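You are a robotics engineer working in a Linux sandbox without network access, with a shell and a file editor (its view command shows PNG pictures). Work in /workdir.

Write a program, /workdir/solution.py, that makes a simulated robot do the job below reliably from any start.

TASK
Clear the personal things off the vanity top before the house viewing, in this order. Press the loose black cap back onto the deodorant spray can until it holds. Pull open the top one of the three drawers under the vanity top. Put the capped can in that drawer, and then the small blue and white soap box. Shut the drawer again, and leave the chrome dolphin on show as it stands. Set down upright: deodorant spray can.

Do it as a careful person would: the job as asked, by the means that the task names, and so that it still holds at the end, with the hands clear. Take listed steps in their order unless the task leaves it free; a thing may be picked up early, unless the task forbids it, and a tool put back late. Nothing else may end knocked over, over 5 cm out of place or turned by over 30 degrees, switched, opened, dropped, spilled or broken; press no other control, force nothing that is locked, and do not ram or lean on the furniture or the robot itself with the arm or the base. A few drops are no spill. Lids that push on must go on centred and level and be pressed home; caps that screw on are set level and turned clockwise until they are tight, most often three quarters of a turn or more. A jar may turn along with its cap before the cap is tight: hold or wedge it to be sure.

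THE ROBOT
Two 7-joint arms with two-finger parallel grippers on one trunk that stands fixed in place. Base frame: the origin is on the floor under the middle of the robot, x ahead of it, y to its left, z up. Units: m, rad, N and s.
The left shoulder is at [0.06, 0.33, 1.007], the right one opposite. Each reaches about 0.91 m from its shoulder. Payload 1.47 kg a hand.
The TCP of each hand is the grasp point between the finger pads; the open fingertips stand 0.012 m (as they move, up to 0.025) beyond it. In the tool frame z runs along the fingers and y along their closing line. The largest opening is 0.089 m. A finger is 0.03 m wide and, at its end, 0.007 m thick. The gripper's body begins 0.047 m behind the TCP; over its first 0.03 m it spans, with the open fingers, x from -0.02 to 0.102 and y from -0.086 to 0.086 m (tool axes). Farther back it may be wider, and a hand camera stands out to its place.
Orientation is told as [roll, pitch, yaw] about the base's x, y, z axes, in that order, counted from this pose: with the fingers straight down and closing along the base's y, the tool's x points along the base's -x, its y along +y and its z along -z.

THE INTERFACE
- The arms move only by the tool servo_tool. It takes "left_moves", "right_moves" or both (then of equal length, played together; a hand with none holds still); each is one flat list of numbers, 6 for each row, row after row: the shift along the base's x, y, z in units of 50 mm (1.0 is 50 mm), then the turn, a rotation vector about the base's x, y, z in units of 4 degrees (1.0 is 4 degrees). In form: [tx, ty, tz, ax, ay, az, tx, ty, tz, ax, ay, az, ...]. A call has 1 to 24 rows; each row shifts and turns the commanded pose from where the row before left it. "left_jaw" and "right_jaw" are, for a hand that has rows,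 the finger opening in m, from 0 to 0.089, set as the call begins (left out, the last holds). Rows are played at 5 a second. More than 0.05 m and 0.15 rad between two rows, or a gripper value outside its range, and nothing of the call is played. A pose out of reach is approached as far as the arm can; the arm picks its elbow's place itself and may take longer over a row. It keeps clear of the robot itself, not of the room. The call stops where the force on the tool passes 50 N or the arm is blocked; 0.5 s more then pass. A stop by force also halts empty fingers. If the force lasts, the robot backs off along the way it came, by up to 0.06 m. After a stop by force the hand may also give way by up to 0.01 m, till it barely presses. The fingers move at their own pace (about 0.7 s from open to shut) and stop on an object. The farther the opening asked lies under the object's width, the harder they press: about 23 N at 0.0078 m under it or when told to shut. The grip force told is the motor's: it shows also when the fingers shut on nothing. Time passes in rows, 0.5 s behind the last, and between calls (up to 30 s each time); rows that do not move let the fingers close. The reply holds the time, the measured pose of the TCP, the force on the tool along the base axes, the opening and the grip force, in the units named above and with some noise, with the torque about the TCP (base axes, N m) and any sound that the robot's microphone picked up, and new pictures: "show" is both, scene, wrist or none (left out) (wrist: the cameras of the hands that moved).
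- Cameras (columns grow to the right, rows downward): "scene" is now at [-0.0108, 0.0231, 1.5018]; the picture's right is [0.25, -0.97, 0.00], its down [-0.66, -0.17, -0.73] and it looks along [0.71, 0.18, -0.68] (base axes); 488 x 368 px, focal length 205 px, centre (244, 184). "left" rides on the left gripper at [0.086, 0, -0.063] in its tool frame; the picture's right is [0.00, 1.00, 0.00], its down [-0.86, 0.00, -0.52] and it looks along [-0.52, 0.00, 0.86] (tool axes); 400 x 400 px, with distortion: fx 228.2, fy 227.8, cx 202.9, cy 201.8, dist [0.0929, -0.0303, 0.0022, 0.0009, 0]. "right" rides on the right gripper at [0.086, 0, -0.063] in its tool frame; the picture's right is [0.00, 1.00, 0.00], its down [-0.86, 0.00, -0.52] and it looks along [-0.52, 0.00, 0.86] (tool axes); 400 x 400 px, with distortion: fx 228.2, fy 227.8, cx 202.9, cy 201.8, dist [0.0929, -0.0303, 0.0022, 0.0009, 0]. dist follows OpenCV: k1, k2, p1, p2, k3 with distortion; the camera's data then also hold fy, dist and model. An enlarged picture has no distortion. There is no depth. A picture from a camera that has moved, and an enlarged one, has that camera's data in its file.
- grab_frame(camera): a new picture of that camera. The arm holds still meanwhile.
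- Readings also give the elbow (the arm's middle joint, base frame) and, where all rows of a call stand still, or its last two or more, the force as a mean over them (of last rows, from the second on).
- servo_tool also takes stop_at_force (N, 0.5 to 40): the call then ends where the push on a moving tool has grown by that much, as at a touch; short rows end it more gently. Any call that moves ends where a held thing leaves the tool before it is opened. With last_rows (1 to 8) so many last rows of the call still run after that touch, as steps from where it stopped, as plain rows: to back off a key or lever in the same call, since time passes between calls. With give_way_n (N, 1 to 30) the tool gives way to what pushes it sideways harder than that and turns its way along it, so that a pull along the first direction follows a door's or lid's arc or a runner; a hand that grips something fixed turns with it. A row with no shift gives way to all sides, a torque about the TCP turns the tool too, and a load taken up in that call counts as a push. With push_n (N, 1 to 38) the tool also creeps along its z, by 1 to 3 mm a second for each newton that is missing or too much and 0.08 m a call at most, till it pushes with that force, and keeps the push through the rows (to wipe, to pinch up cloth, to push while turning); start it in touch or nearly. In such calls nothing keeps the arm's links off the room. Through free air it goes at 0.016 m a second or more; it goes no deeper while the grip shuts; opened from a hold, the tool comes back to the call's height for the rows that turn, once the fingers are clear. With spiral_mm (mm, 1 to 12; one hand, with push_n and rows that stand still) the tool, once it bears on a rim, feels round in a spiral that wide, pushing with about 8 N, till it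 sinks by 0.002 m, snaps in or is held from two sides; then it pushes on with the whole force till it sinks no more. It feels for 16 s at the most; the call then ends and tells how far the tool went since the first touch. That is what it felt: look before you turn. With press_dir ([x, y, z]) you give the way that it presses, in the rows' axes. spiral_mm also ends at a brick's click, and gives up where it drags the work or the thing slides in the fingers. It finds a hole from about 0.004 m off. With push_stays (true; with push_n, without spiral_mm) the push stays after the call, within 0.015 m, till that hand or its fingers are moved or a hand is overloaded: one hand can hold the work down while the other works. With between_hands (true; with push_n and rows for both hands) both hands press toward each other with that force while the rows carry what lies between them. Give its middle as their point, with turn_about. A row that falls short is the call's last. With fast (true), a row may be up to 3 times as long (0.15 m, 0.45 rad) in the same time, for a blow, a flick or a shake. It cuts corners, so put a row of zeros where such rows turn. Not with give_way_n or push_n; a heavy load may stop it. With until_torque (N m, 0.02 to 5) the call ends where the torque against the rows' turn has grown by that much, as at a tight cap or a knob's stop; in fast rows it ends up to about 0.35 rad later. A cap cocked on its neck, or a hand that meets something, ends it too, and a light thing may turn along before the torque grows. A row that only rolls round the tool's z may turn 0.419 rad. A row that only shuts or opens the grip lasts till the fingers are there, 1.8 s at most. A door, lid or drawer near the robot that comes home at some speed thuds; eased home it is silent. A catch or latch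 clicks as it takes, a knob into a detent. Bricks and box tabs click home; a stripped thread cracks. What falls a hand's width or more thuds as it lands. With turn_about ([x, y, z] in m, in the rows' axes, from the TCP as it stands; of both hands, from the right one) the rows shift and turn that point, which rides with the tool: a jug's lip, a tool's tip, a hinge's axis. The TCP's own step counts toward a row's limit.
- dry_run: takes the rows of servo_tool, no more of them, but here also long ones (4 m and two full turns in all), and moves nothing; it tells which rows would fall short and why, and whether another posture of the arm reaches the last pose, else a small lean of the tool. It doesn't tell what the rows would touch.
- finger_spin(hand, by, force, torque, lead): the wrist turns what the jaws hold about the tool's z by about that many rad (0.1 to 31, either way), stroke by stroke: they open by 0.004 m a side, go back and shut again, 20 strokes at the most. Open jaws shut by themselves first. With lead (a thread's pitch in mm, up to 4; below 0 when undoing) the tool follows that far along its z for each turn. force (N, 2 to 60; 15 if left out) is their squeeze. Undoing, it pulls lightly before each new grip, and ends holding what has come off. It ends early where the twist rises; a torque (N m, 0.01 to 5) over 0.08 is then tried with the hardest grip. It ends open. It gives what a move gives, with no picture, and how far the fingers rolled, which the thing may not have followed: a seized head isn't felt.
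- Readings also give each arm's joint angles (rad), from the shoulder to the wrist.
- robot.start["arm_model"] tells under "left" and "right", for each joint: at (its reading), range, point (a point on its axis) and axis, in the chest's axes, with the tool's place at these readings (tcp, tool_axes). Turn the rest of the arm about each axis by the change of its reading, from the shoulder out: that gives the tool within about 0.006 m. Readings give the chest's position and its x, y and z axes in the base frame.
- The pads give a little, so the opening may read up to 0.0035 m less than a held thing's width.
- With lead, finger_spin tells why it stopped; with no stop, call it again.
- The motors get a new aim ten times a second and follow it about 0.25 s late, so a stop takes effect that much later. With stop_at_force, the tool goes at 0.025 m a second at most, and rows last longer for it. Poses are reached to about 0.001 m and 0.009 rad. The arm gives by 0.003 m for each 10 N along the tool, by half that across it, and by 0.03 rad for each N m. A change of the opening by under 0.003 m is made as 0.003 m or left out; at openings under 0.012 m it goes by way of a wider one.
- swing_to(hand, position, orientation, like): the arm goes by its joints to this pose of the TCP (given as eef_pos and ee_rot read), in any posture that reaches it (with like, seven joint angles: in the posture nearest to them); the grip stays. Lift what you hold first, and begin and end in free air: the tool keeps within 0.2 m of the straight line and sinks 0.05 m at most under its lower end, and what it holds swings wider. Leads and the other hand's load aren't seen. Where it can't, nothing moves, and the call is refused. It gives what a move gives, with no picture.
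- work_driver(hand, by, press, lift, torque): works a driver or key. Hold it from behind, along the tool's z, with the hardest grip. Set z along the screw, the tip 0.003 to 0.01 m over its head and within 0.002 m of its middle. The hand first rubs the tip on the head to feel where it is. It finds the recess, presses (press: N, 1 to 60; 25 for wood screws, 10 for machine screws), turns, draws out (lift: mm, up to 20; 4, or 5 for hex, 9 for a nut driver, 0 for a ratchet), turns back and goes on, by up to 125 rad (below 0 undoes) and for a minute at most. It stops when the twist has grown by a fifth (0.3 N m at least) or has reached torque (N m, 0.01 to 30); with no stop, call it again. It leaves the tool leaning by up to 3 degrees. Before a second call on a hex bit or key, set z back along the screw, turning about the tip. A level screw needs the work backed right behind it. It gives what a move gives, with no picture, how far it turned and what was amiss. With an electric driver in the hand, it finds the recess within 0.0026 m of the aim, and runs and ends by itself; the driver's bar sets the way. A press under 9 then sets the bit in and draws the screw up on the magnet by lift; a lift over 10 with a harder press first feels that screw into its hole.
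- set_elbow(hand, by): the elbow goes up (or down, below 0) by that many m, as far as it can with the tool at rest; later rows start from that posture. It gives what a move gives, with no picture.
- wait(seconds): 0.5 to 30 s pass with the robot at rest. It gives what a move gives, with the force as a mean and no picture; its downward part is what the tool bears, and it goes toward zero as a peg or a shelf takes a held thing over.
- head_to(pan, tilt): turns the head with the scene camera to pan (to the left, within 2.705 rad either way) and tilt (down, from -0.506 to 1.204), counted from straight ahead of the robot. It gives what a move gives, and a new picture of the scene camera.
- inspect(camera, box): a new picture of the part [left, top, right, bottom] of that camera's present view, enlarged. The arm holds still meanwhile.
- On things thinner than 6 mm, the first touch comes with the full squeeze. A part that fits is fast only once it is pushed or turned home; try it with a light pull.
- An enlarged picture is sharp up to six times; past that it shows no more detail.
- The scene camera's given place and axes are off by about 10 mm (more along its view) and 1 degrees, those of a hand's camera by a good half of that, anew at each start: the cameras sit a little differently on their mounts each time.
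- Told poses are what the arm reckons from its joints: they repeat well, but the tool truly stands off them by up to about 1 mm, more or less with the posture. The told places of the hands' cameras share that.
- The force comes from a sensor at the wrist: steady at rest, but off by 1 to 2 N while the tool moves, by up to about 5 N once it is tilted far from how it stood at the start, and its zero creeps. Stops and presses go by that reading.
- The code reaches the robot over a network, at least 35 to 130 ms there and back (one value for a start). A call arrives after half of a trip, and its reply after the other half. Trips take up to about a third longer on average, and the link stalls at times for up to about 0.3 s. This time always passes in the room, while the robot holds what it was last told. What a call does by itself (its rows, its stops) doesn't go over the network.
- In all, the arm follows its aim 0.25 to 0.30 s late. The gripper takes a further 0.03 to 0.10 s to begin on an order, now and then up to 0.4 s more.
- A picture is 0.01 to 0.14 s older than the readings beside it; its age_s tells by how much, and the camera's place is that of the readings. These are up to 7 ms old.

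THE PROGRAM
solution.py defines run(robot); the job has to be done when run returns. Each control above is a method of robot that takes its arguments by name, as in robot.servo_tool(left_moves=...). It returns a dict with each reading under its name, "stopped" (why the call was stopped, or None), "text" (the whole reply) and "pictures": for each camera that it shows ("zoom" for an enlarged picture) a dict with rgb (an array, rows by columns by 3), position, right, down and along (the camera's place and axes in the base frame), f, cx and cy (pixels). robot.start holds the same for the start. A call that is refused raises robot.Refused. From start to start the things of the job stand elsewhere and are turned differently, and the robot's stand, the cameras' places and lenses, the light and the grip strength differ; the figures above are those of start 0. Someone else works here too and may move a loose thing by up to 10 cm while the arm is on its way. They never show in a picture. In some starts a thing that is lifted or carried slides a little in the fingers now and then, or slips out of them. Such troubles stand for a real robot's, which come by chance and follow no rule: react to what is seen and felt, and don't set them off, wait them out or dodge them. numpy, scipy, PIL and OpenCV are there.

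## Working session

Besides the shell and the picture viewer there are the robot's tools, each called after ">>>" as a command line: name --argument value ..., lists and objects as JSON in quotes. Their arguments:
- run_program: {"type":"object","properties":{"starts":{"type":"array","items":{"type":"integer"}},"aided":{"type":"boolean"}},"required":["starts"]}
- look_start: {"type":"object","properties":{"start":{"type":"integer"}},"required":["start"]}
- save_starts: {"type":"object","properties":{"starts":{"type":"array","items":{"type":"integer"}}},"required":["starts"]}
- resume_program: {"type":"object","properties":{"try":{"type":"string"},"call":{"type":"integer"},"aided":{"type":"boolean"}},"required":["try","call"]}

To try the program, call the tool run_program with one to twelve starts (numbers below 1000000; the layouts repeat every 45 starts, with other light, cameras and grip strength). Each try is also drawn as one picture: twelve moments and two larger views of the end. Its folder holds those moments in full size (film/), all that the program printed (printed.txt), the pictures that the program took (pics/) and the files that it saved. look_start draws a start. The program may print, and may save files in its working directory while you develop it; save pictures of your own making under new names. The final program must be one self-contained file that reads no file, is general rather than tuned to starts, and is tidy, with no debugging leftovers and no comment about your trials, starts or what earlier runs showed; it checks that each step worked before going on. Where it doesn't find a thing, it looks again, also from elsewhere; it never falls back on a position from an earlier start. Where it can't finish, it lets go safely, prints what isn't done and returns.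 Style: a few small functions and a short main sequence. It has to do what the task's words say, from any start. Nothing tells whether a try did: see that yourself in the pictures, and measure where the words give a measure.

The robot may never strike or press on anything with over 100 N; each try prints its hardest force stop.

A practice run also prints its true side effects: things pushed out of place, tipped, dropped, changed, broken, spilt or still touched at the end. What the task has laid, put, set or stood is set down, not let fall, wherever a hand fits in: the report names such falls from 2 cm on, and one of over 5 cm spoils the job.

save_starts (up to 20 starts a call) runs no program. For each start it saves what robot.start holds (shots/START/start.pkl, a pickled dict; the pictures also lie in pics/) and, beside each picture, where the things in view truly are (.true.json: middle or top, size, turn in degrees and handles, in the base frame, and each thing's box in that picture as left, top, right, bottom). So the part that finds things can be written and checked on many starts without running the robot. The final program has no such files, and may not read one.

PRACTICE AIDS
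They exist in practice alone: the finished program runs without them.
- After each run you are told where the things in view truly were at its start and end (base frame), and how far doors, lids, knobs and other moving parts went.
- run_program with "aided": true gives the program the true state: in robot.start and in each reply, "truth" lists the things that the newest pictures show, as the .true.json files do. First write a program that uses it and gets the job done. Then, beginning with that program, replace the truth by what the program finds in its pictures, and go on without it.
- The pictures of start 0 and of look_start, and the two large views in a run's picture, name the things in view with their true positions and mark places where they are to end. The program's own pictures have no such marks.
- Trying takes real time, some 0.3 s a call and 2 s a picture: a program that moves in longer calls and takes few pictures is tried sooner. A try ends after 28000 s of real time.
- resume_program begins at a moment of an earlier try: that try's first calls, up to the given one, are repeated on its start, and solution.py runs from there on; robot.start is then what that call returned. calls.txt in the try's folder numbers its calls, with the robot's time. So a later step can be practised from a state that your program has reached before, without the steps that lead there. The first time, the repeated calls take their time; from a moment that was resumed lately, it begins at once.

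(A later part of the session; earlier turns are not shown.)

View /workdir/v/a.png

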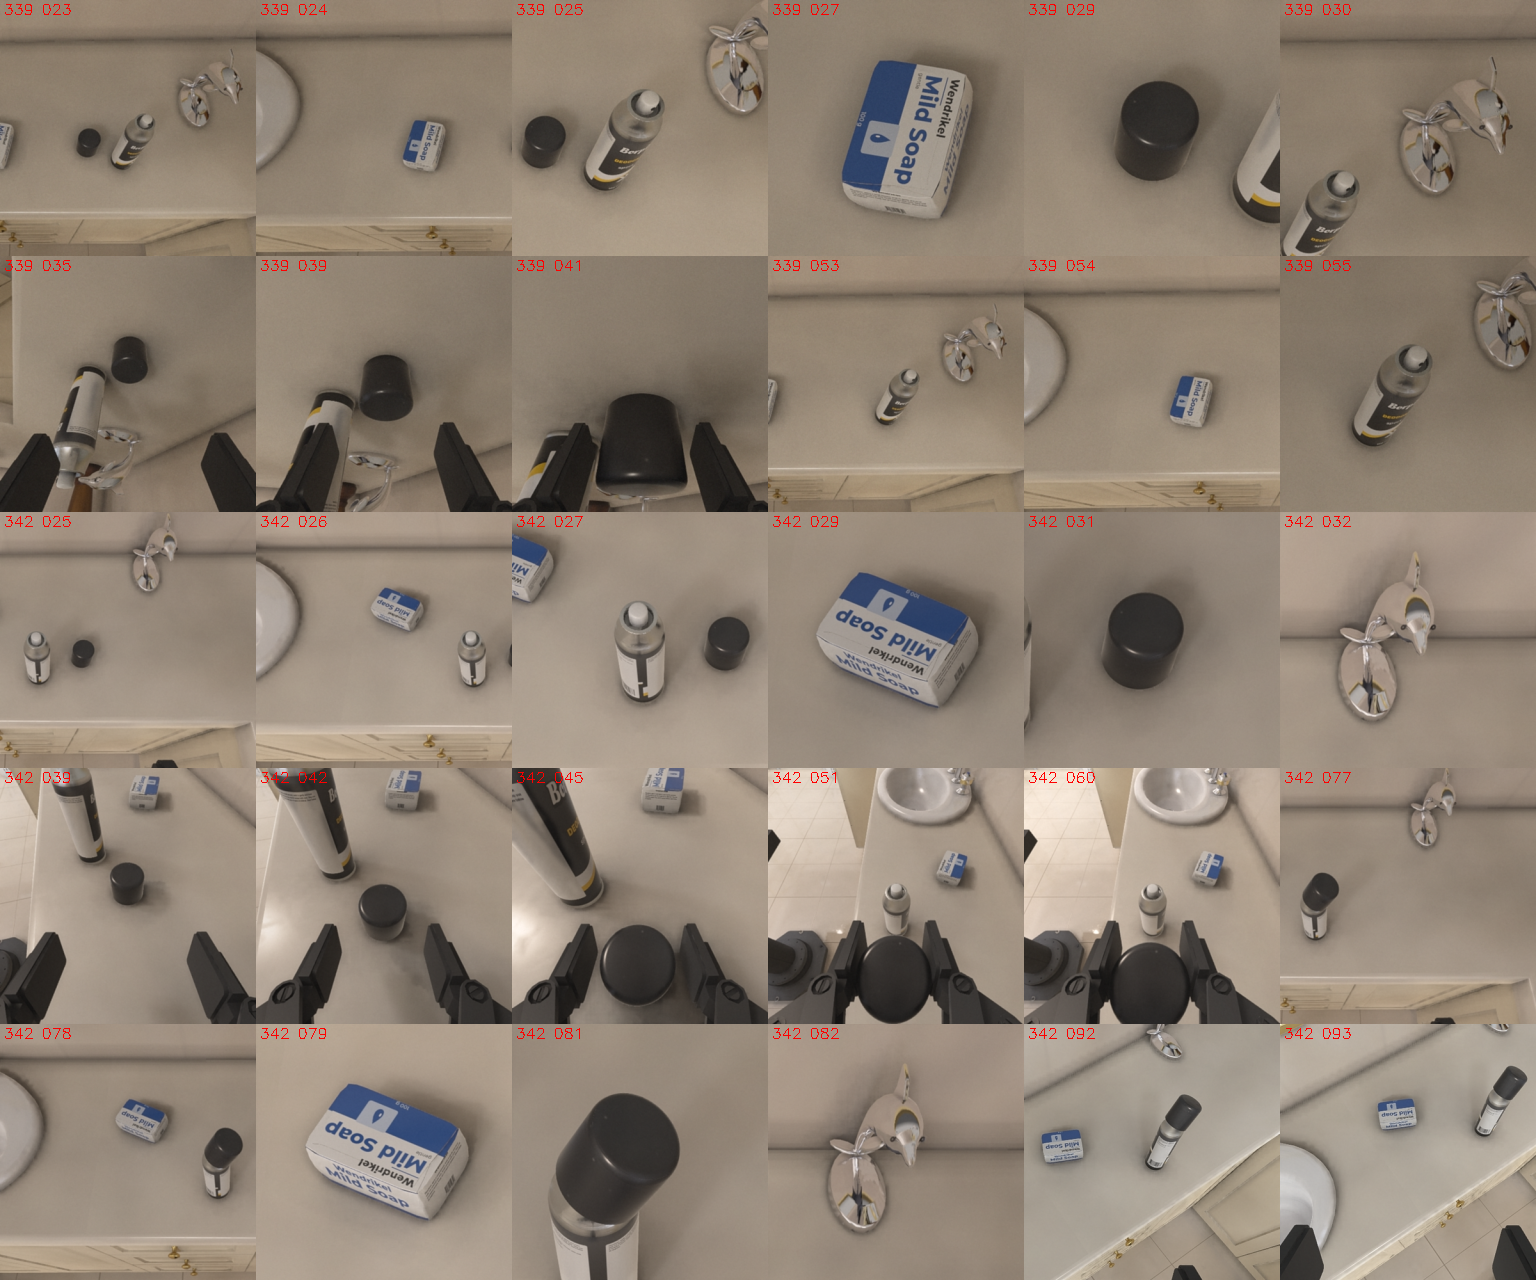

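View /workdir/runs/050_start340/film.png

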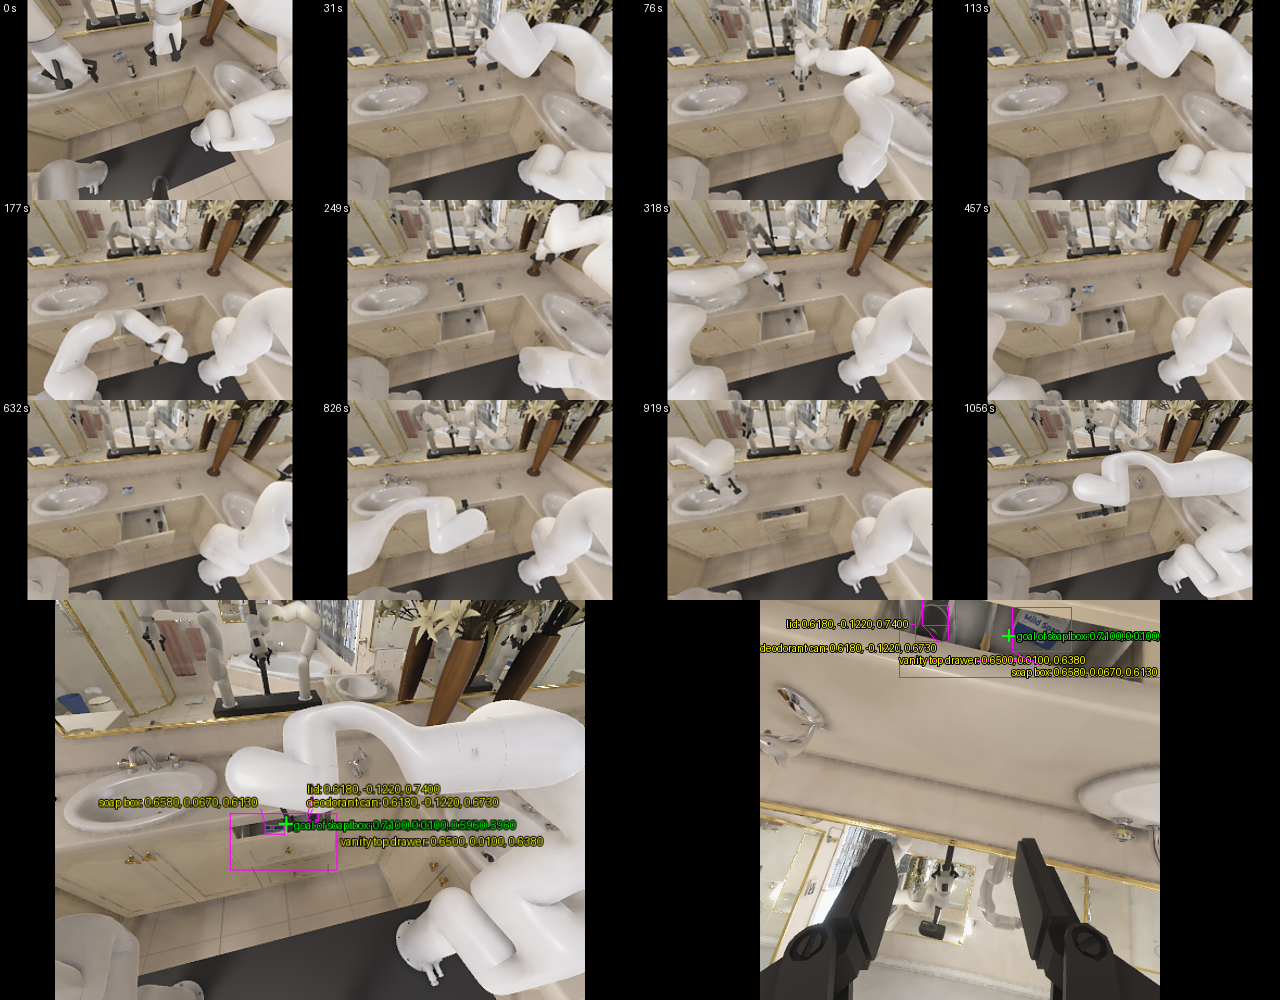

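```bash
cd /workdir; ls; cat src/g_job.py
```

```text
__pycache__
aided_main.py
allv.py
build.sh
cal0.py
cal1.py
dev.py
devtail.py
dol.npy
dolcan.json
dolphins.json
dolposes.pkl
drop_tail.py
e1.py
e2.py
e3.py
ed.py
endstate.py
endv.py
ev1.py
ev10.py
ev11.py
ev12.py
ev13.py
ev14.py
ev15.py
ev16.py
ev2.py
ev3.py
ev4.py
ev5.py
ev6.py
ev7.py
ev8.py
ev9.py
exp_tail.py
final.py
fing.py
geo.py
keep_clean.py
keep_clean2.py
keep_clean3.py
lib0.py
ml.py
mm.py
mont.py
o1.txt
o2.txt
p.py
p0.txt
p1.txt
pics
pm.py
rb.py
rb2.py
resume_tail.py
runs
shots
solution.py
src
src_old1
src_old10
src_old2
src_old3
src_old4
src_old5
src_old6
src_old7
src_old8
src_old9
src_try28
start0
stub_eyes.py
summ.py
t1.py
t10.py
t11.py
t12.py
t13.py
t14.py
t15.py
t16.py
t17.py
t18.py
t19.py
t2.py
t20.py
t21.py
t22.py
t23.py
t3.py
t4.py
t5.py
t6.py
t7.py
t8.py
t9.py
tback.py
tbrush.py
tcap.py
tjob.py
tlean.py
tly.py
tplan.py
truthroom.py
tsoap.py
ttop.py
v
van.pkl
x1.py
x10.py
x2.py
x3.py
x4.py
x5.py
x6.py
x7.py
x8.py
x9.py


# ---------------------------------------------------------------- handling

Load = namedtuple("Load", "name hold")  # a held thing, and the tool's pose relative to it


class Hands:
    """Moves one hand at a time and remembers the way that it came, to back out along it."""

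    def __init__(self, robot):
        self.body, self.room = Body(robot), Room()
        self.plan, self.eyes = Planner(self.body.arms, self.room), Eyes(self.body, self.room)
        self.hand, self.load, self.way_in, self.way_carried = "right", None, [], []

    def pose(self):
        return self.body.pose(self.hand)

    def move(self, goal, step=0.03, **options):
        """A straight move; returns why it was stopped, if it was."""
        stopped = self.body.move(self.hand, goal, step, **options)
        empty = self.load and self.body.width(self.hand) < 0.4 * min(SIZES[self.load.name])
        if self.load and (empty or "left the tool" in (stopped or "")):
            name, self.load, self.way_in, self.way_carried = self.load.name, None, [], []
            raise Slipped(f"the {name} slipped out of the fingers")
        return stopped

    def go(self, goal, step=0.03, slack=0.0, **options):
        """A straight move that must arrive; it may end at a touch only within the slack of the goal."""
        (self.way_carried if self.load else self.way_in).append(self.pose())
        stopped = self.move(goal, step, **options)
        if not stopped and 0.0015 < gap(self.pose(), goal) < 0.02:
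            stopped = self.move(goal, step, **options)
        if gap(self.pose(), goal) > (slack if stopped else 0.006):
            self.plan.snags[self.hand].append(self.body.joints(self.hand))
            raise Failed(stopped or "a move fell short")
        if stopped:
            self.move(self.pose() @ shift(z=-0.003))

    def lower(self, pose, above):
        """Sink from above the pose to the first touch; returns how far over the pose that came."""
        self.go(shift(z=above) @ pose, 0.01, stop_at_force=6)
        touched = self.move(shift(z=-0.01) @ pose, 0.003, stop_at_force=2.5)
        if touched and self.pose()[2, 3] > pose[2, 3] + 0.006:
            touched = self.move(shift(z=-0.01) @ pose, 0.003, stop_at_force=4)
        return self.pose()[2, 3] - pose[2, 3] if touched else np.inf

    def rise(self):
        self.way_in = []
        if self.pose()[2, 3] < FREE_Z - 0.01:
            self.move(at_height(self.pose(), FREE_Z))

    def swing(self, hand, q):
        for posture in self.plan.route(hand, self.body.joints(hand), q) if self.room.vanity is not None else [q]:
            self.body.swing(hand, posture)

    def park(self, hand):
        if self.body.joints(hand)[0] > -1.6:
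            self.swing(hand, np.r_[-1.9, FOLDED, self.body.joints(hand)[6]])

    def arrive(self, plan, jaw=OPEN):
        """Bring the plan's hand to its first pose, with the other arm out of the way."""
        if plan is None:
            raise Failed("no way to reach it was found")
        self.rise()
        self.hand = plan.hand
        self.park(HANDS[plan.hand == "left"])
        self.swing(plan.hand, plan.posture)
        self.body.grip(plan.hand, jaw)
        self.go(plan.poses["back"])

    def release(self, jaw):
        self.load, self.way_in, self.way_carried = None, [], []
        self.body.grip(self.hand, jaw)

    def back_out(self):
        """Put what is held back where it came from, and raise the hand the way that it went in."""
        way_in, load = self.way_in, self.load
        if load:
            pick, *way = self.way_carried
            for pose in way[::-1] + [shift(z=0.03) @ pick]:
                self.move(pose, 0.02, stop_at_force=10)
            self.move(shift(z=-0.01) @ pick, 0.003, stop_at_force=4)
            self.room.note(load.name, pick @ np.linalg.inv(load.hold))
            self.release(JAW[load.name])
        for pose in way_in[::-1]:
            self.move(pose, 0.02)
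        self.rise()

    def take(self, name, plan):
        """Close in on a thing, looking at it on the way, grip it and lift it."""
        hold = plan and np.linalg.inv(self.room.things[name]) @ plan.poses["pick"]
        self.arrive(plan)
        pick = self.eyes.track(self.hand, name) @ hold
        self.body.grip(self.hand, JAW[name])
        self.go(pick @ shift(z=-0.06), 0.02)
        self.go(self.eyes.track(self.hand, name) @ hold, 0.01, slack=0.005, stop_at_force=4)
        if gap(self.eyes.track(self.hand, name) @ hold, self.pose()) > 0.01:
            raise Failed(f"the {name} is not between the fingers")
        across = 2 * RADIUS if name in ROUND and abs(hold[2, 1]) < 0.5 else np.abs(hold[:3, 1]) @ SIZES[name]
        if abs(self.body.grip(self.hand, 0.0) + 0.002 - across) > 0.007:
            self.body.grip(self.hand, JAW[name])
            raise Failed(f"the fingers did not close on the {name}")
        self.load = Load(name, hold)
        del self.room.things[name]
        for pose in (shift(z=0.035) @ self.pose(), *plan.poses["way"][:-1]):
            if gap(pose, self.pose()) > 0.01:
                self.go(pose, 0.02)

    def set_on(self, plan, find_foot, slacks):
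        """Carry the load over the point that find_foot gives and lower it until it stands there.

        A load that has slid down in the fingers touches early: each try allows one of the slacks for that.
        """
        name, hold = self.load
        planned_foot = foot(name, plan.poses["place"] @ np.linalg.inv(hold))
        for slack in slacks:
            self.go(plan.poses["way"][-1], 0.025)
            place = shifted(plan.poses["place"], find_foot() - planned_foot)
            over = at_height(place, max(plan.poses["over"][2, 3], place[2, 3] + HOVER))
            self.go(over, 0.02)
            if self.lower(place, HOVER) < slack:
                return
            self.go(over, 0.02)
        raise Failed(f"the {name} did not come down where it should")

    def bring(self, name, plan):
        """Take a thing to the plan's goal and leave it there."""
        self.take(name, plan)
        goal = plan.poses["goal"]
        self.set_on(plan, lambda: (*foot(name, goal)[:2], FLOOR_Z if in_drawer(goal) else TOP_Z), [0.048])
        leave = self.pose() @ np.linalg.inv(plan.poses["place"]) @ plan.poses["leave"]
        self.release(JAW[name])
        self.room.note(name, goal)
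        self.move(leave, 0.02)
        self.move(shift(z=0.1) @ leave, 0.015)
        self.rise()

    def press(self, force, by=(0, 0, 0)):
        """Bear down with this force, draw the hand along if asked to, and take the weight off again."""
        count = int(1 + np.linalg.norm(by) / 0.005)
        rows = [np.zeros(6)] * 9 + [np.r_[by, 0, 0, 0] / count] * count
        self.body.play(self.hand, rows, push_n=force, press_dir=[0, 0, -1])
        self.body.play(self.hand, [(0, 0, force * 0.00025, 0, 0, 0)])

    def bear_on(self, name, plan, force):
        """Lay the shut fingertips on top of a thing, press on it and draw it along as planned."""
        hold = plan and np.linalg.inv(self.room.things[name]) @ plan.poses["touch"]
        self.arrive(plan)
        touch = self.eyes.track(self.hand, name) @ hold
        stroke = difference(plan.poses["touch"], plan.poses["end"])[0]
        self.plan.drags.append((middle(name, self.room.things[name]), unit(stroke)))
        self.body.grip(self.hand, 0.0)
        if self.lower(touch, 0.025) > 0.008 + 0.015 * rolling(name, self.room.things[name]) and name != "cap":
            raise Failed(f"the fingers did not meet the {name}")
        self.press(force, stroke)
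        self.move(shift(z=0.02) @ self.pose(), 0.02)
        self.move(plan.poses["leave"], 0.02)
        self.rise()

    def slide_drawer(self, target):
        """One stroke of the drawer toward the target; its last bit home goes by touch."""
        room, plan = self.room, self.plan.slide(target)
        self.arrive(plan, 0.06)
        self.go(plan.poses["grip"], 0.01, slack=0.012, stop_at_force=5)
        if not 0.012 < self.body.grip(self.hand, 0.0) < 0.036:
            self.body.grip(self.hand, 0.06)
            raise Failed("the fingers did not close on the drawer")
        first, stroke = self.pose(), room.pulled(plan.poses["grip"], plan.poses["end"])
        stroke = max(stroke, 0.012 - room.out)
        self.move(shift(*-stroke * room.vanity[:3, 0]) @ first, 0.01, give_way_n=5)
        for force in (5, 8) if target == 0 else ():
            if 0.002 < room.out + room.pulled(first, self.pose()) < 0.02:
                self.move(shift(*0.03 * room.vanity[:3, 0]) @ self.pose(), 0.0006, stop_at_force=force)
        room.slide_to(room.out + room.pulled(first, self.pose()))
        leave = self.pose() @ np.linalg.inv(plan.poses["end"]) @ plan.poses["leave"]
        self.release(0.06)
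        self.move(leave, 0.02)
        self.rise()


# ---------------------------------------------------------------- the job

class Job(Hands):
    """Each step looks first. It returns True once it sees its part done; else it does the next thing needed."""

    pressed_home, last_moved, brush_tries = False, None, 5

    def survey(self, *enough):
        """Look over the top, from other sides too, until the dolphin and one set of things have been found."""
        room = self.room
        for k, (y, swerve) in enumerate(((-0.13, 0.0), (0.0, -0.6), (-0.25, 0.6))):
            self.arrive(self.plan.view(apply(room.vanity, (0.25, y, 0.92)), 0.5, room.ahead() + swerve, 0.85))
            if k == 0:
                room.forget_top()
            self.eyes.survey_top(self.hand)
            missing = min((set(names) - set(room.things) for names in enough), key=len)
            if not missing and "dolphin" in room.things:
                break
        if missing:
            self.pressed_home &= {"can", "cap"}.isdisjoint(room.things)  # a fall may have knocked the cap off
            raise Stuck("not found: " + ", ".join(missing))

    def look_closer(self, name, headings, tilt):
        """Examine a thing from close by, looking along whichever of the headings is handiest."""
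        pose = self.room.things[name]
        self.arrive(cheapest(self.plan.view(middle(name, pose), 0.3, way, tilt) for way in headings))
        self.eyes.examine(self.hand, name, pose, ("can", "capped can") if name == "can" else (name,))

    def look_in_drawer(self, names):
        """Look into the drawer for the things that aren't on the top; at a fallen can also from the side."""
        room, left_at = self.room, self.room.things.get("capped can", np.eye(4))
        names = [name for name in names if name not in room.things or in_drawer(room.things[name])]
        room.things.pop("brush", None)
        for tilt in (0.55, 0.3, 0.8):
            self.arrive(self.plan.view(apply(room.vanity, (-0.03, 0, FLOOR_Z)), 0.5, room.ahead(), tilt))
            for name in names:
                room.things.pop(name, None)
            self.eyes.survey_drawer(self.hand, names)
            names = [name for name in names if name not in room.things]
            if not names:
                break
        if gap(room.things.get("capped can", left_at), left_at) > 0.01:
            x, y, _ = room.place("capped can")
            across = heading((x + room.out - 0.05, y + np.copysign(0.1, y)))
            self.look_closer("capped can", [room.ahead() + across], 0.8)

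    def look_at_drawers(self):
        self.arrive(self.plan.view(self.room.knob()[:3, 3], 0.4, self.room.ahead(), 0.75))

    def bring_near(self, name, direct=None):
        """Set a thing down at a handier place on the top, unless the direct plan is as good; or draw it along."""
        pose = self.room.things[name]
        if name in ("cap", "can") and lying(pose):  # to tell its ends apart
            swerve, tilt = (0.0, 0.95) if name == "cap" else (np.pi / 2, 0.6)
            self.look_closer(name, [heading(way * pose[:3, 2]) + swerve for way in (1, -1)], tilt)
            if name not in self.room.things:
                return None
        for stance in next_stances(name, self.room.things[name]):
            plan = self.plan.set_aside(name, stance)
            there = plan and gap(plan.poses["goal"], pose) < 0.03
            if direct and (there or not plan or plan.cost >= direct.cost):
                return self.bring(name, direct)
            if there and name == "soap box" and abs(plan.poses["goal"][:3, 0] @ pose[:3, 0]) > 0.95:
                raise Stuck("the hand does not fit into the drawer with the soap box")
            if plan and (name != "soap box" or plan.cost < 4):
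                return self.bring(name, plan)
        if rolling(name, pose):
            return self.bear_on(name, self.plan.drag(name, *self.plan.rolling_strokes(name)), 5)
        if height(name, pose) > 0.1:
            raise Failed(f"the {name} is out of reach")
        self.bear_on(name, self.plan.drag(name, *self.plan.strokes(name)), 7)

    def find_drawers(self):
        for hand in HANDS:
            self.eyes.look(hand)
            self.park(hand)
        self.eyes.spot_vanity()
        self.look_at_drawers()
        self.eyes.measure_vanity(self.hand)
        return True

    def cap_can(self):
        if self.room.out:
            self.look_in_drawer(("can", "cap"))
        self.survey(("can", "cap"), ("capped can",))
        things = self.room.things
        if "capped can" in things:
            done = self.pressed_home or not upright(things["capped can"])  # a loose cap would have come off
            if not done:
                self.bear_on("capped can", self.plan.drag("capped can", np.zeros((1, 3)), np.zeros(1)), 30)
            self.pressed_home = True
            return done
        self.pressed_home = False
        for name in ("can", "cap"):
            if not upright(things[name]) or in_drawer(things[name]):
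                return self.bring_near(name)
        plan = self.plan.carry("cap", things["can"] @ shift(z=CAP_SEAT) @ TURNS, np.zeros(len(TURNS)), "can")
        if plan is None:
            self.last_moved = "cap" if self.last_moved == "can" or self.room.place("cap")[0] > 0.2 else "can"
            return self.bring_near(self.last_moved)
        return self.press_cap_on(plan)

    def press_cap_on(self, plan):
        """Set the cap on the can where the hand's camera sees it, and press until it is heard to snap."""
        def seat():
            return apply(self.eyes.track(self.hand, "can", self.load), (0, 0, CAP_SEAT))

        self.take("cap", plan)
        self.body.heard = ""
        self.set_on(plan, seat, [0.006, 0.022])
        self.press(17)
        self.pressed_home = "snap" in self.body.heard
        self.release(JAW["cap"])
        self.room.note("capped can", self.room.things["can"])
        self.move(self.pose() @ shift(z=-0.07), 0.02)

    def open_drawer(self):
        if self.room.out > self.room.travel() - 0.012:
            return True
        self.slide_drawer(self.room.travel())

    def put_brush_back(self, pose, home):
        """Carry or draw a brush back that a falling thing has pushed aside; the can may have to make way."""
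        room = self.room
        self.brush_tries -= 1
        room.clutter = [thing_solid("brush", other, 0.003) for other in room.brushes if other is not pose]
        room.things["brush"], home = room.drawer() @ pose, room.drawer() @ home
        offsets = around(np.zeros(3), 0.015, 0.015)
        costs = 50 * np.linalg.norm(offsets, axis=1)
        if plan := self.plan.carry("brush", spread_over(offsets, home[None]), costs):
            return self.bring("brush", plan)
        plan = self.plan.drag("brush", offsets + difference(room.things["brush"], home)[0], costs)
        if plan is None and in_drawer(room.things.get("capped can", shift(z=TOP_Z))):
            return self.bring_near("capped can")
        self.bear_on("brush", plan, 4)

    def stow(self, *names):
        if not self.pressed_home and not self.cap_can():
            return False
        self.look_in_drawer(names)
        if self.room.strays() and self.brush_tries and not lying(self.room.things.get("capped can", np.eye(4))):
            return self.put_brush_back(*self.room.strays()[0])
        for name in names:
            pose = self.room.things.get(name)
            if pose is None or not in_drawer(pose):
                self.survey((name,))
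            elif name == "soap box" or upright(pose):
                continue
            plan = self.plan.carry(name, *drawer_spots(self.room, name))
            if plan and (plan.cost < 5 or name in ROUND and upright(self.room.things[name])):
                return self.bring(name, plan)
            return self.bring_near(name, plan)
        return True

    def shut_drawer(self):
        if self.room.out < 0.01:
            self.look_at_drawers()
            self.eyes.measure_drawer(self.hand)
            if self.room.out < 0.004:
                return True
        self.slide_drawer(0.0)

    def attempt(self, step, *arguments):
        """Repeat a step until it is done, backing out after any trouble. Returns why it is not done, or None."""
        patience = 8
        for _ in range(30):
            try:
                if step(*arguments):
                    return None
            except (Failed, self.body.robot.Refused) as trouble:
                with suppress(Failed):
                    self.back_out()
                self.rise()
                patience -= getattr(trouble, "weight", 1)
                if patience <= 0:
                    return str(trouble)
        return "no headway was made"


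def run(robot):
    job = Job(robot)
    steps = [("find the drawers", job.find_drawers),
             ("cap the can", job.cap_can),
             ("open the drawer", job.open_drawer),
             ("put the can in", job.stow, "capped can"),
             ("put the soap box in", job.stow, "capped can", "soap box")]
    for done, (_, *step) in enumerate(steps):
        if trouble := job.attempt(*step):
            print(f"Not done ({trouble}):", ", ".join(what for what, *_ in steps[done:]))
            break
    if job.room.out and (trouble := job.attempt(job.shut_drawer)):
        print(f"Not done ({trouble}): shut the drawer")
    if job.room.strays():
        print("Not done: a brush in the drawer was pushed aside and is not back in its place")
    job.rise()
```

```bash
cd /workdir; cat src/f_eyes.py; cat ed.py; cat build.sh; cat resume_tail.py
```

```text
# ---------------------------------------------------------------- looking

SURE = {"cap": 0.55, "can": 0.56, "capped can": 0.56,    # least score of a match
        "soap box": 0.38, "dolphin": 0.2, "brush": 0.3}


def best_match(maps, names, places, strictness, walls=None):
    """The name and pose of whichever thing shows best at one of the places; the pose is None if none does.

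    Given a list of walls, even an empty one, the capped can is also tried leaning.
    """
    found = [(*clues.best(name, places, stance), name)
             for clues in maps for name in names for stance in stances(name)]
    score, pose, name = max(found, key=lambda match: match[0])
    if walls is not None and "capped can" in names and score < 0.75 * strictness ** 2:
        leaning = maps[0].best_of("capped can", leaning_poses("capped can", places, walls), True)
        if leaning[0] > score + 0.05:
            (score, pose), name = leaning, "capped can"
    return name, pose if score > strictness * SURE[name] else None


class Eyes:
    """Takes pictures and enters what they show into the room."""

    def __init__(self, body, room):
        self.body, self.room = body, room
        self.lenses = {hand: View(body.state["pictures"][hand]) for hand in HANDS}
        self.tools = {hand: body.pose(hand) for hand in HANDS}
        self.mounts = {hand: [] for hand in HANDS}
        self.marked = np.zeros(FLOOR_MAP, bool)

    def mount(self, hand):
        steps, weights = zip(*self.mounts[hand])
        return np.average(steps, 0, weights)

    def look(self, hand, points=None):
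        """A hand camera's whole view, or the part of it that holds the points, enlarged."""
        lens, tool = self.lenses[hand], self.body.pose(hand)
        box = np.r_[0, 0, lens.size]
        if points is not None:
            pixels = lens.project(apply(self.tools[hand] @ np.linalg.inv(tool), points))
            half = np.clip(np.ptp(pixels, axis=0).max() / 2, 34, lens.size.min() / 2)
            centre = np.clip((pixels.min(0) + pixels.max(0)) / 2, half, lens.size - half)
            box = np.r_[centre - half, centre + half]
        picture = self.body.call("inspect", camera=hand, box=box.round().astype(int).tolist())["pictures"]["zoom"]
        if points is None and (self.body.width(hand) > OPEN - 0.001 or not self.mounts[hand]):
            self.mounts[hand].append(measure_mount(View(picture), tool))
        view, spheres = View(picture, moved(self.mount(hand))), hand_spheres(self.body.width(hand))
        view.hide(apply(tool, spheres[:, :3]), spheres[:, 3])
        return view

    def spot_vanity(self):
        """Find the vanity roughly with the head's camera."""
        places = grid(np.arange(0.2, 1.0, 0.005), np.arange(-0.8, 0.8, 0.005), [0])
        for pan, tilt in ((-0.22, 0.8), (0.3, 0.85), (-0.7, 0.85), (0.0, 1.0)):
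            view = View(self.body.call("head_to", pan=pan, tilt=tilt)["pictures"]["scene"])
            self.room.vanity = find_vanity(view, places, np.arange(-1.3, 1.3, 0.03))
            if self.room.vanity is not None:
                return
        raise Failed("the drawers were not found")

    def measure_vanity(self, hand):
        room, view = self.room, self.look(hand)
        headings = room.ahead() + np.arange(-0.15, 0.15, 0.015)
        pose = find_vanity(view, around(room.vanity[:3, 3], 0.08, 0.003), headings)
        if pose is None:
            raise Failed("the drawers were not made out from close by")
        room.vanity, trim = square_up(view, pose)
        self.mounts[hand].append((self.mount(hand) + trim, np.array([0, 0, 0, 1e5, 1e5, 0])))

    def measure_drawer(self, hand):
        """Read off its knob how far out the nearly shut drawer is."""
        view, knob, outs = self.look(hand), self.room.vanity @ shift(z=KNOB_Z[0]), np.arange(-0.02, 0.1, 0.001)
        gold = golden(view, 0.03 * view.scale(knob[:3, 3]))
        self.room.slide_to(outs[sample(gold, view.project(apply(knob, np.outer(outs, (-1, 0, 0))))).argmax()])

    def examine(self, hand, name, pose, names):
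        """Look closely where a thing seems to be; note which of the names it is and how it rests."""
        view = self.look(hand, middle(name, pose) + grid(*[(-1, 1)] * 3) * (max(SIZES[name]) / 2 + 0.015))
        for other in set(self.room.things) - set(names) - {"dolphin"} if name == "dolphin" else ():
            view.hide_thing(other, self.room.things[other])
        unsure = name in ("can", "capped can") and (in_drawer(pose) or lying(pose))
        places = around(foot(name, pose), *(0.048, 0.004) if unsure else (0.018, 0.003))
        walls = self.room.walls() * in_drawer(pose) if unsure else None
        name, pose = best_match([Clues(view, pose[:3, 3])], names, places, 1, walls)
        if pose is not None:
            pose = refine(view, name, pose, lying(pose) and (bool(walls) or abs(pose[2, 2]) > 0.1))
            self.room.note(name, which_way_up(view, pose) if name == "cap" else pose)

    def search(self, hand, maps, places, names, walls=None):
        """Pick out a thing that has one of the names; later searches leave aside what it covers."""
        name, pose = best_match(maps, names, places, 0.75, walls)
        if pose is not None:
            self.examine(hand, name, pose, names)
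        for name in set(names) & set(self.room.things):
            for clues in maps:
                clues.view.hide_thing(name, self.room.things[name])

    def survey_top(self, hand):
        """Find on the top, in two enlarged halves, whatever is not known to be in the drawer."""
        vanity, things = self.room.vanity, self.room.things
        maps = []
        for ys in (-0.58, -0.08), (-0.18, 0.29):
            corners = apply(vanity, grid((0, 0.42), ys, (TOP_Z, TOP_Z + 0.04)))
            maps.append(Clues(self.look(hand, corners), corners.mean(0)))
        places = apply(vanity, grid(np.arange(0.012, 0.43, 0.004), np.arange(-0.58, 0.28, 0.004), [TOP_Z]))
        stowed = {name for name, pose in things.items() if in_drawer(pose)}
        for names in ("can", "capped can"), ("soap box",), ("cap",), ("dolphin",):
            if stowed.isdisjoint(names) and not ("cap" in names and "capped can" in things):
                self.search(hand, maps, places, names)

    def survey_drawer(self, hand, names):
        """Find the named things in the drawer, and whatever else lies on its floor."""
        room, drawer, view = self.room, self.room.drawer(), self.look(hand)
        places = apply(drawer, grid(np.arange(0.07, 0.37, 0.005), np.arange(-0.16, 0.161, 0.005), [FLOOR_Z]))
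        clues, room.clutter, room.brushes = Clues(view, places.mean(0)), [], []
        for name in names:
            self.search(hand, [clues], places, (name,), room.walls())
        seen, marked = find_clutter(view, drawer, room.solids())
        self.marked = np.where(seen, marked, self.marked)
        room.clutter = clutter_solids(self.marked)
        for _ in range(2):
            _, pose = best_match([clues], ["brush"], places, 1)
            if pose is not None:
                clues.view.hide_thing("brush", pose)
                room.brushes.append(np.linalg.inv(drawer) @ pose)
        room.homes = room.homes or room.brushes

    def track(self, hand, name, load=None):
        """The pose of a thing that the hand is close to; where it can be seen, it must be about where it was."""
        view, old = self.look(hand), self.room.things[name]
        if load:
            view.hide_thing(load.name, self.body.pose(hand) @ np.linalg.inv(load.hold))
        parts = apply(old, shape(name, 1.0).points) + (0, 0, 0.004)
        view.hide(parts[view.screened(parts, self.room.walls(), 0.0)], [0.01] * len(parts))
        clues = Clues(view, middle(name, old))
        if clues.in_sight(name, old) < 0.6:
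            return old
        angles = np.zeros(1) if name in ROUND and not lying(old) else np.arange(-0.45, 0.5, 0.09)
        turns = spins(angles) @ resting(name, old)
        score, pose = clues.best(name, around(foot(name, old), 0.012, 0.003), turns[np.abs(angles) < 0.1])
        rival, _ = clues.best(name, around(foot(name, old), 0.045, 0.003), turns)
        if score < max(0.6 * SURE[name] * clues.in_sight(name, old), rival - 0.2):
            raise Failed(f"the {name} is no longer where it was")
        self.room.note(name, refine(view, name, pose))
        return self.room.things[name]
def sub(f,a,b):
    f='/workdir/src/'+f+'.py';s=open(f).read(); assert s.count(a)==1,(f,a,s.count(a)); open(f,'w').write(s.replace(a,b))
def between(f,a,b,new):
    f='/workdir/src/'+f+'.py';s=open(f).read(); i=s.index(a); j=s.index(b,i) if b else len(s); open(f,'w').write(s[:i]+new+s[j:])
#!/bin/sh
# build.sh [dev]: concatenate the parts into solution.py
cd /workdir
python - "$1" <<'P'
import sys
parts='a_base b_arm c_room d_plan e_body f_see f_find f_eyes g_job'.split()
s='\n\n\n'.join(open(f'src/{p}.py').read().strip('\n') for p in parts)+'\n'
open('final.py','w').write(s)
open('solution.py','w').write(s+(open('devtail.py').read() if sys.argv[1] else ''))
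P

# ======== resume harness ========
def resumed(robot,RUN,START,IDX):
    now=robot.start;robot.start=pickle.load(open(f'/workdir/shots/{START}/start.pkl','rb'))
    J=Job(robot);J.body.state.update(now);room=J.room
    L=pickle.load(open(f'/workdir/runs/{RUN:03d}_start{START}/log.pkl','rb'));l=L[IDX]
    room.vanity=l['vanity'];room.out=l['out'];room.things=dict(l['things']);room.clutter=[Solid(*b) for b in l['brushes']]
    for h in HANDS:
        M=[x['mount'] for x in L[:IDX+1] if x['cam']==h][-1];r=Rotation.from_matrix(M[:3,:3]).as_rotvec()
        J.eyes.mounts[h].append((np.r_[(M@np.linalg.inv(moved(np.r_[0,0,0,r])))[:3,3],r],np.full(6,1e6)))
    J.hand=min(HANDS,key=lambda h:-J.body.joints(h)[0]);J.pressed_home=True
    return J
def can_truth(J,T=None):
    T=T or LOG[-1]['truth'];d={t['name']:t for t in T[::-1]};D=np.linalg.inv(J.room.drawer());o=''
    if 'deodorant can' in d:
        c=apply(D,d['deodorant can']['centre']);o=f"can {c.round(3)} tilt {d['deodorant can']['tilt']}"
        if 'lid' in d: o+=f" head {np.degrees(heading(apply(D,d['lid']['centre'])-c)):.0f}"
    return o+' brushes '+' '.join(f"{apply(D,t['centre'])[:2].round(3)}/{t['yaw']:.0f}" for t in T if t['name']=='makeup brush')
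```

```bash
cd /workdir; sed -n '335,385p' runs/050_start340/calls.txt | cut -c1-260; cat runs/050_start340/printed.txt; grep -n "def slide" -A45 src/d_plan.py
```

```text
335 838.6 s swing_to
336 840.4 s swing_to
337 843.0 s swing_to
338 845.7 s swing_to
339 848.3 s swing_to
340 850.3 s swing_to
341 852.6 s servo_tool
342 855.7 s servo_tool
343 858.4 s servo_tool
344 860.2 s servo_tool
345 864.3 s servo_tool
346 866.0 s servo_tool
347 867.5 s servo_tool
348 870.6 s servo_tool
349 873.0 s swing_to
350 875.2 s swing_to
351 877.7 s swing_to
352 880.5 s swing_to
353 882.4 s swing_to
354 884.3 s swing_to
355 886.3 s swing_to
356 888.0 s servo_tool
357 891.7 s servo_tool
358 894.0 s servo_tool
359 895.3 s servo_tool
360 900.4 s servo_tool
361 902.2 s swing_to
362 903.5 s servo_tool
363 907.1 s servo_tool
364 909.8 s servo_tool
365 911.1 s servo_tool
366 916.2 s servo_tool
367 919.4 s swing_to
368 921.4 s swing_to
369 924.0 s swing_to
370 926.0 s swing_to
371 928.7 s swing_to
372 930.6 s swing_to
373 932.5 s swing_to
374 934.5 s swing_to
375 935.8 s servo_tool
376 939.6 s servo_tool
377 942.6 s servo_tool
378 943.8 s servo_tool
379 945.6 s servo_tool
380 947.5 s servo_tool
381 949.1 s servo_tool
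382 954.2 s servo_tool
383 955.9 s swing_to
384 957.2 s servo_tool
385 960.9 s servo_tool
Not done (the fingers did not close on the drawer): shut the drawer
286:    def slide(self, target):
287-        """The grip, on the knob or on the rim of its front, that takes the drawer nearest to the target."""
288-        knob = [turn(x=roll) @ aim((-0.004, 0, 0), np.pi, tilt)
289-                for roll in np.arange(-1.2, 1.3, 0.2) for tilt in (-0.6, -0.75, -0.95)]
290-        rim = [aim((0.031, y, 0.088), azimuth, tilt) for y in (-0.1, -0.05, 0, 0.05, 0.1)
291-               for azimuth in (np.pi / 2, -np.pi / 2) for tilt in (-0.4, 0, 0.4)]
292-        return cheapest(self.slide_with(hand, np.array(holds), aside, target)
293-                        for hand in HANDS for holds, aside in ((knob, -0.012), (rim, 0.0)))
294-
295:    def slide_with(self, hand, holds, aside, target):
296-        room, was = self.room, self.room.out
297-        away = shift(aside) @ holds @ shift(z=-0.045)
298-        grip, back = room.knob() @ holds, room.knob() @ away
299-        q, high, costs = self.approach(hand, grip, back, 0.06)
300-        stages = []
301-        for out in np.linspace(was, target, int(2 + abs(target - was) / 0.02))[1:]:
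302-            room.slide_to(out)
303-            q, costs = self.trace(hand, q, costs, [room.knob() @ holds], 0.04, skip=("drawer",))
304-            stages.append((out, q, costs))
305-        plan = None
306-        for out, q, costs in reversed(stages):
307-            room.slide_to(out)
308-            leave = room.knob() @ away
309-            costs = self.trace(hand, q, costs, [leave, at_height(leave, FREE_Z)], 0.06)[1]
310-            k = np.argmin(costs)
311-            if np.isfinite(costs[k]):
312-                plan = Plan(costs[k] + 100 * abs(target - out), hand, high[k],
313-                            dict(back=back[k], grip=grip[k], end=room.knob() @ holds[k], leave=leave[k]))
314-                break
315-        room.slide_to(was)
316-        return plan
317-
318-
319-def lean(tools):
320-    """How far the fingers lean from straight down; positive with the camera on top."""
321-    return np.arctan2(tools[..., 2, 0], -tools[..., 2, 2])
322-
323-
324-def leaving(tools, goal):
325-    """Where the opened fingers go before they rise: back along themselves on the top, nowhere in the drawer."""
326-    return tools if in_drawer(goal) else tools @ shift(z=-0.07)
327-
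328-
329-def stand_off(tools):
330-    """The poses, drawn back level so that the camera sees past a held cap what lay under it."""
331-    back = unit(tools[..., :3, 0] * (1, 1, 0)) * (0.05 + 0.055 * np.maximum(lean(tools), 0))[..., None]
332-    return shifted(tools, -back)
333-
334-
335-def round_holds(name, pose):
336-    """Tool poses relative to a round thing: near its top if it stands, along it or by its ends if it lies."""
337-    if lying(pose):
338-        heights = SIZES[name][2] / 2 + np.array([0] if name == "cap" else [-0.05, -0.025, 0, 0.025])
339-        holds = np.array([aim((0, 0, z), 0, tilt, roll) @ shift(z=-0.015 * np.sin(tilt))
340-                          for z in heights for tilt in np.arange(0, np.pi, 0.15) for roll in (0, np.pi)])
```

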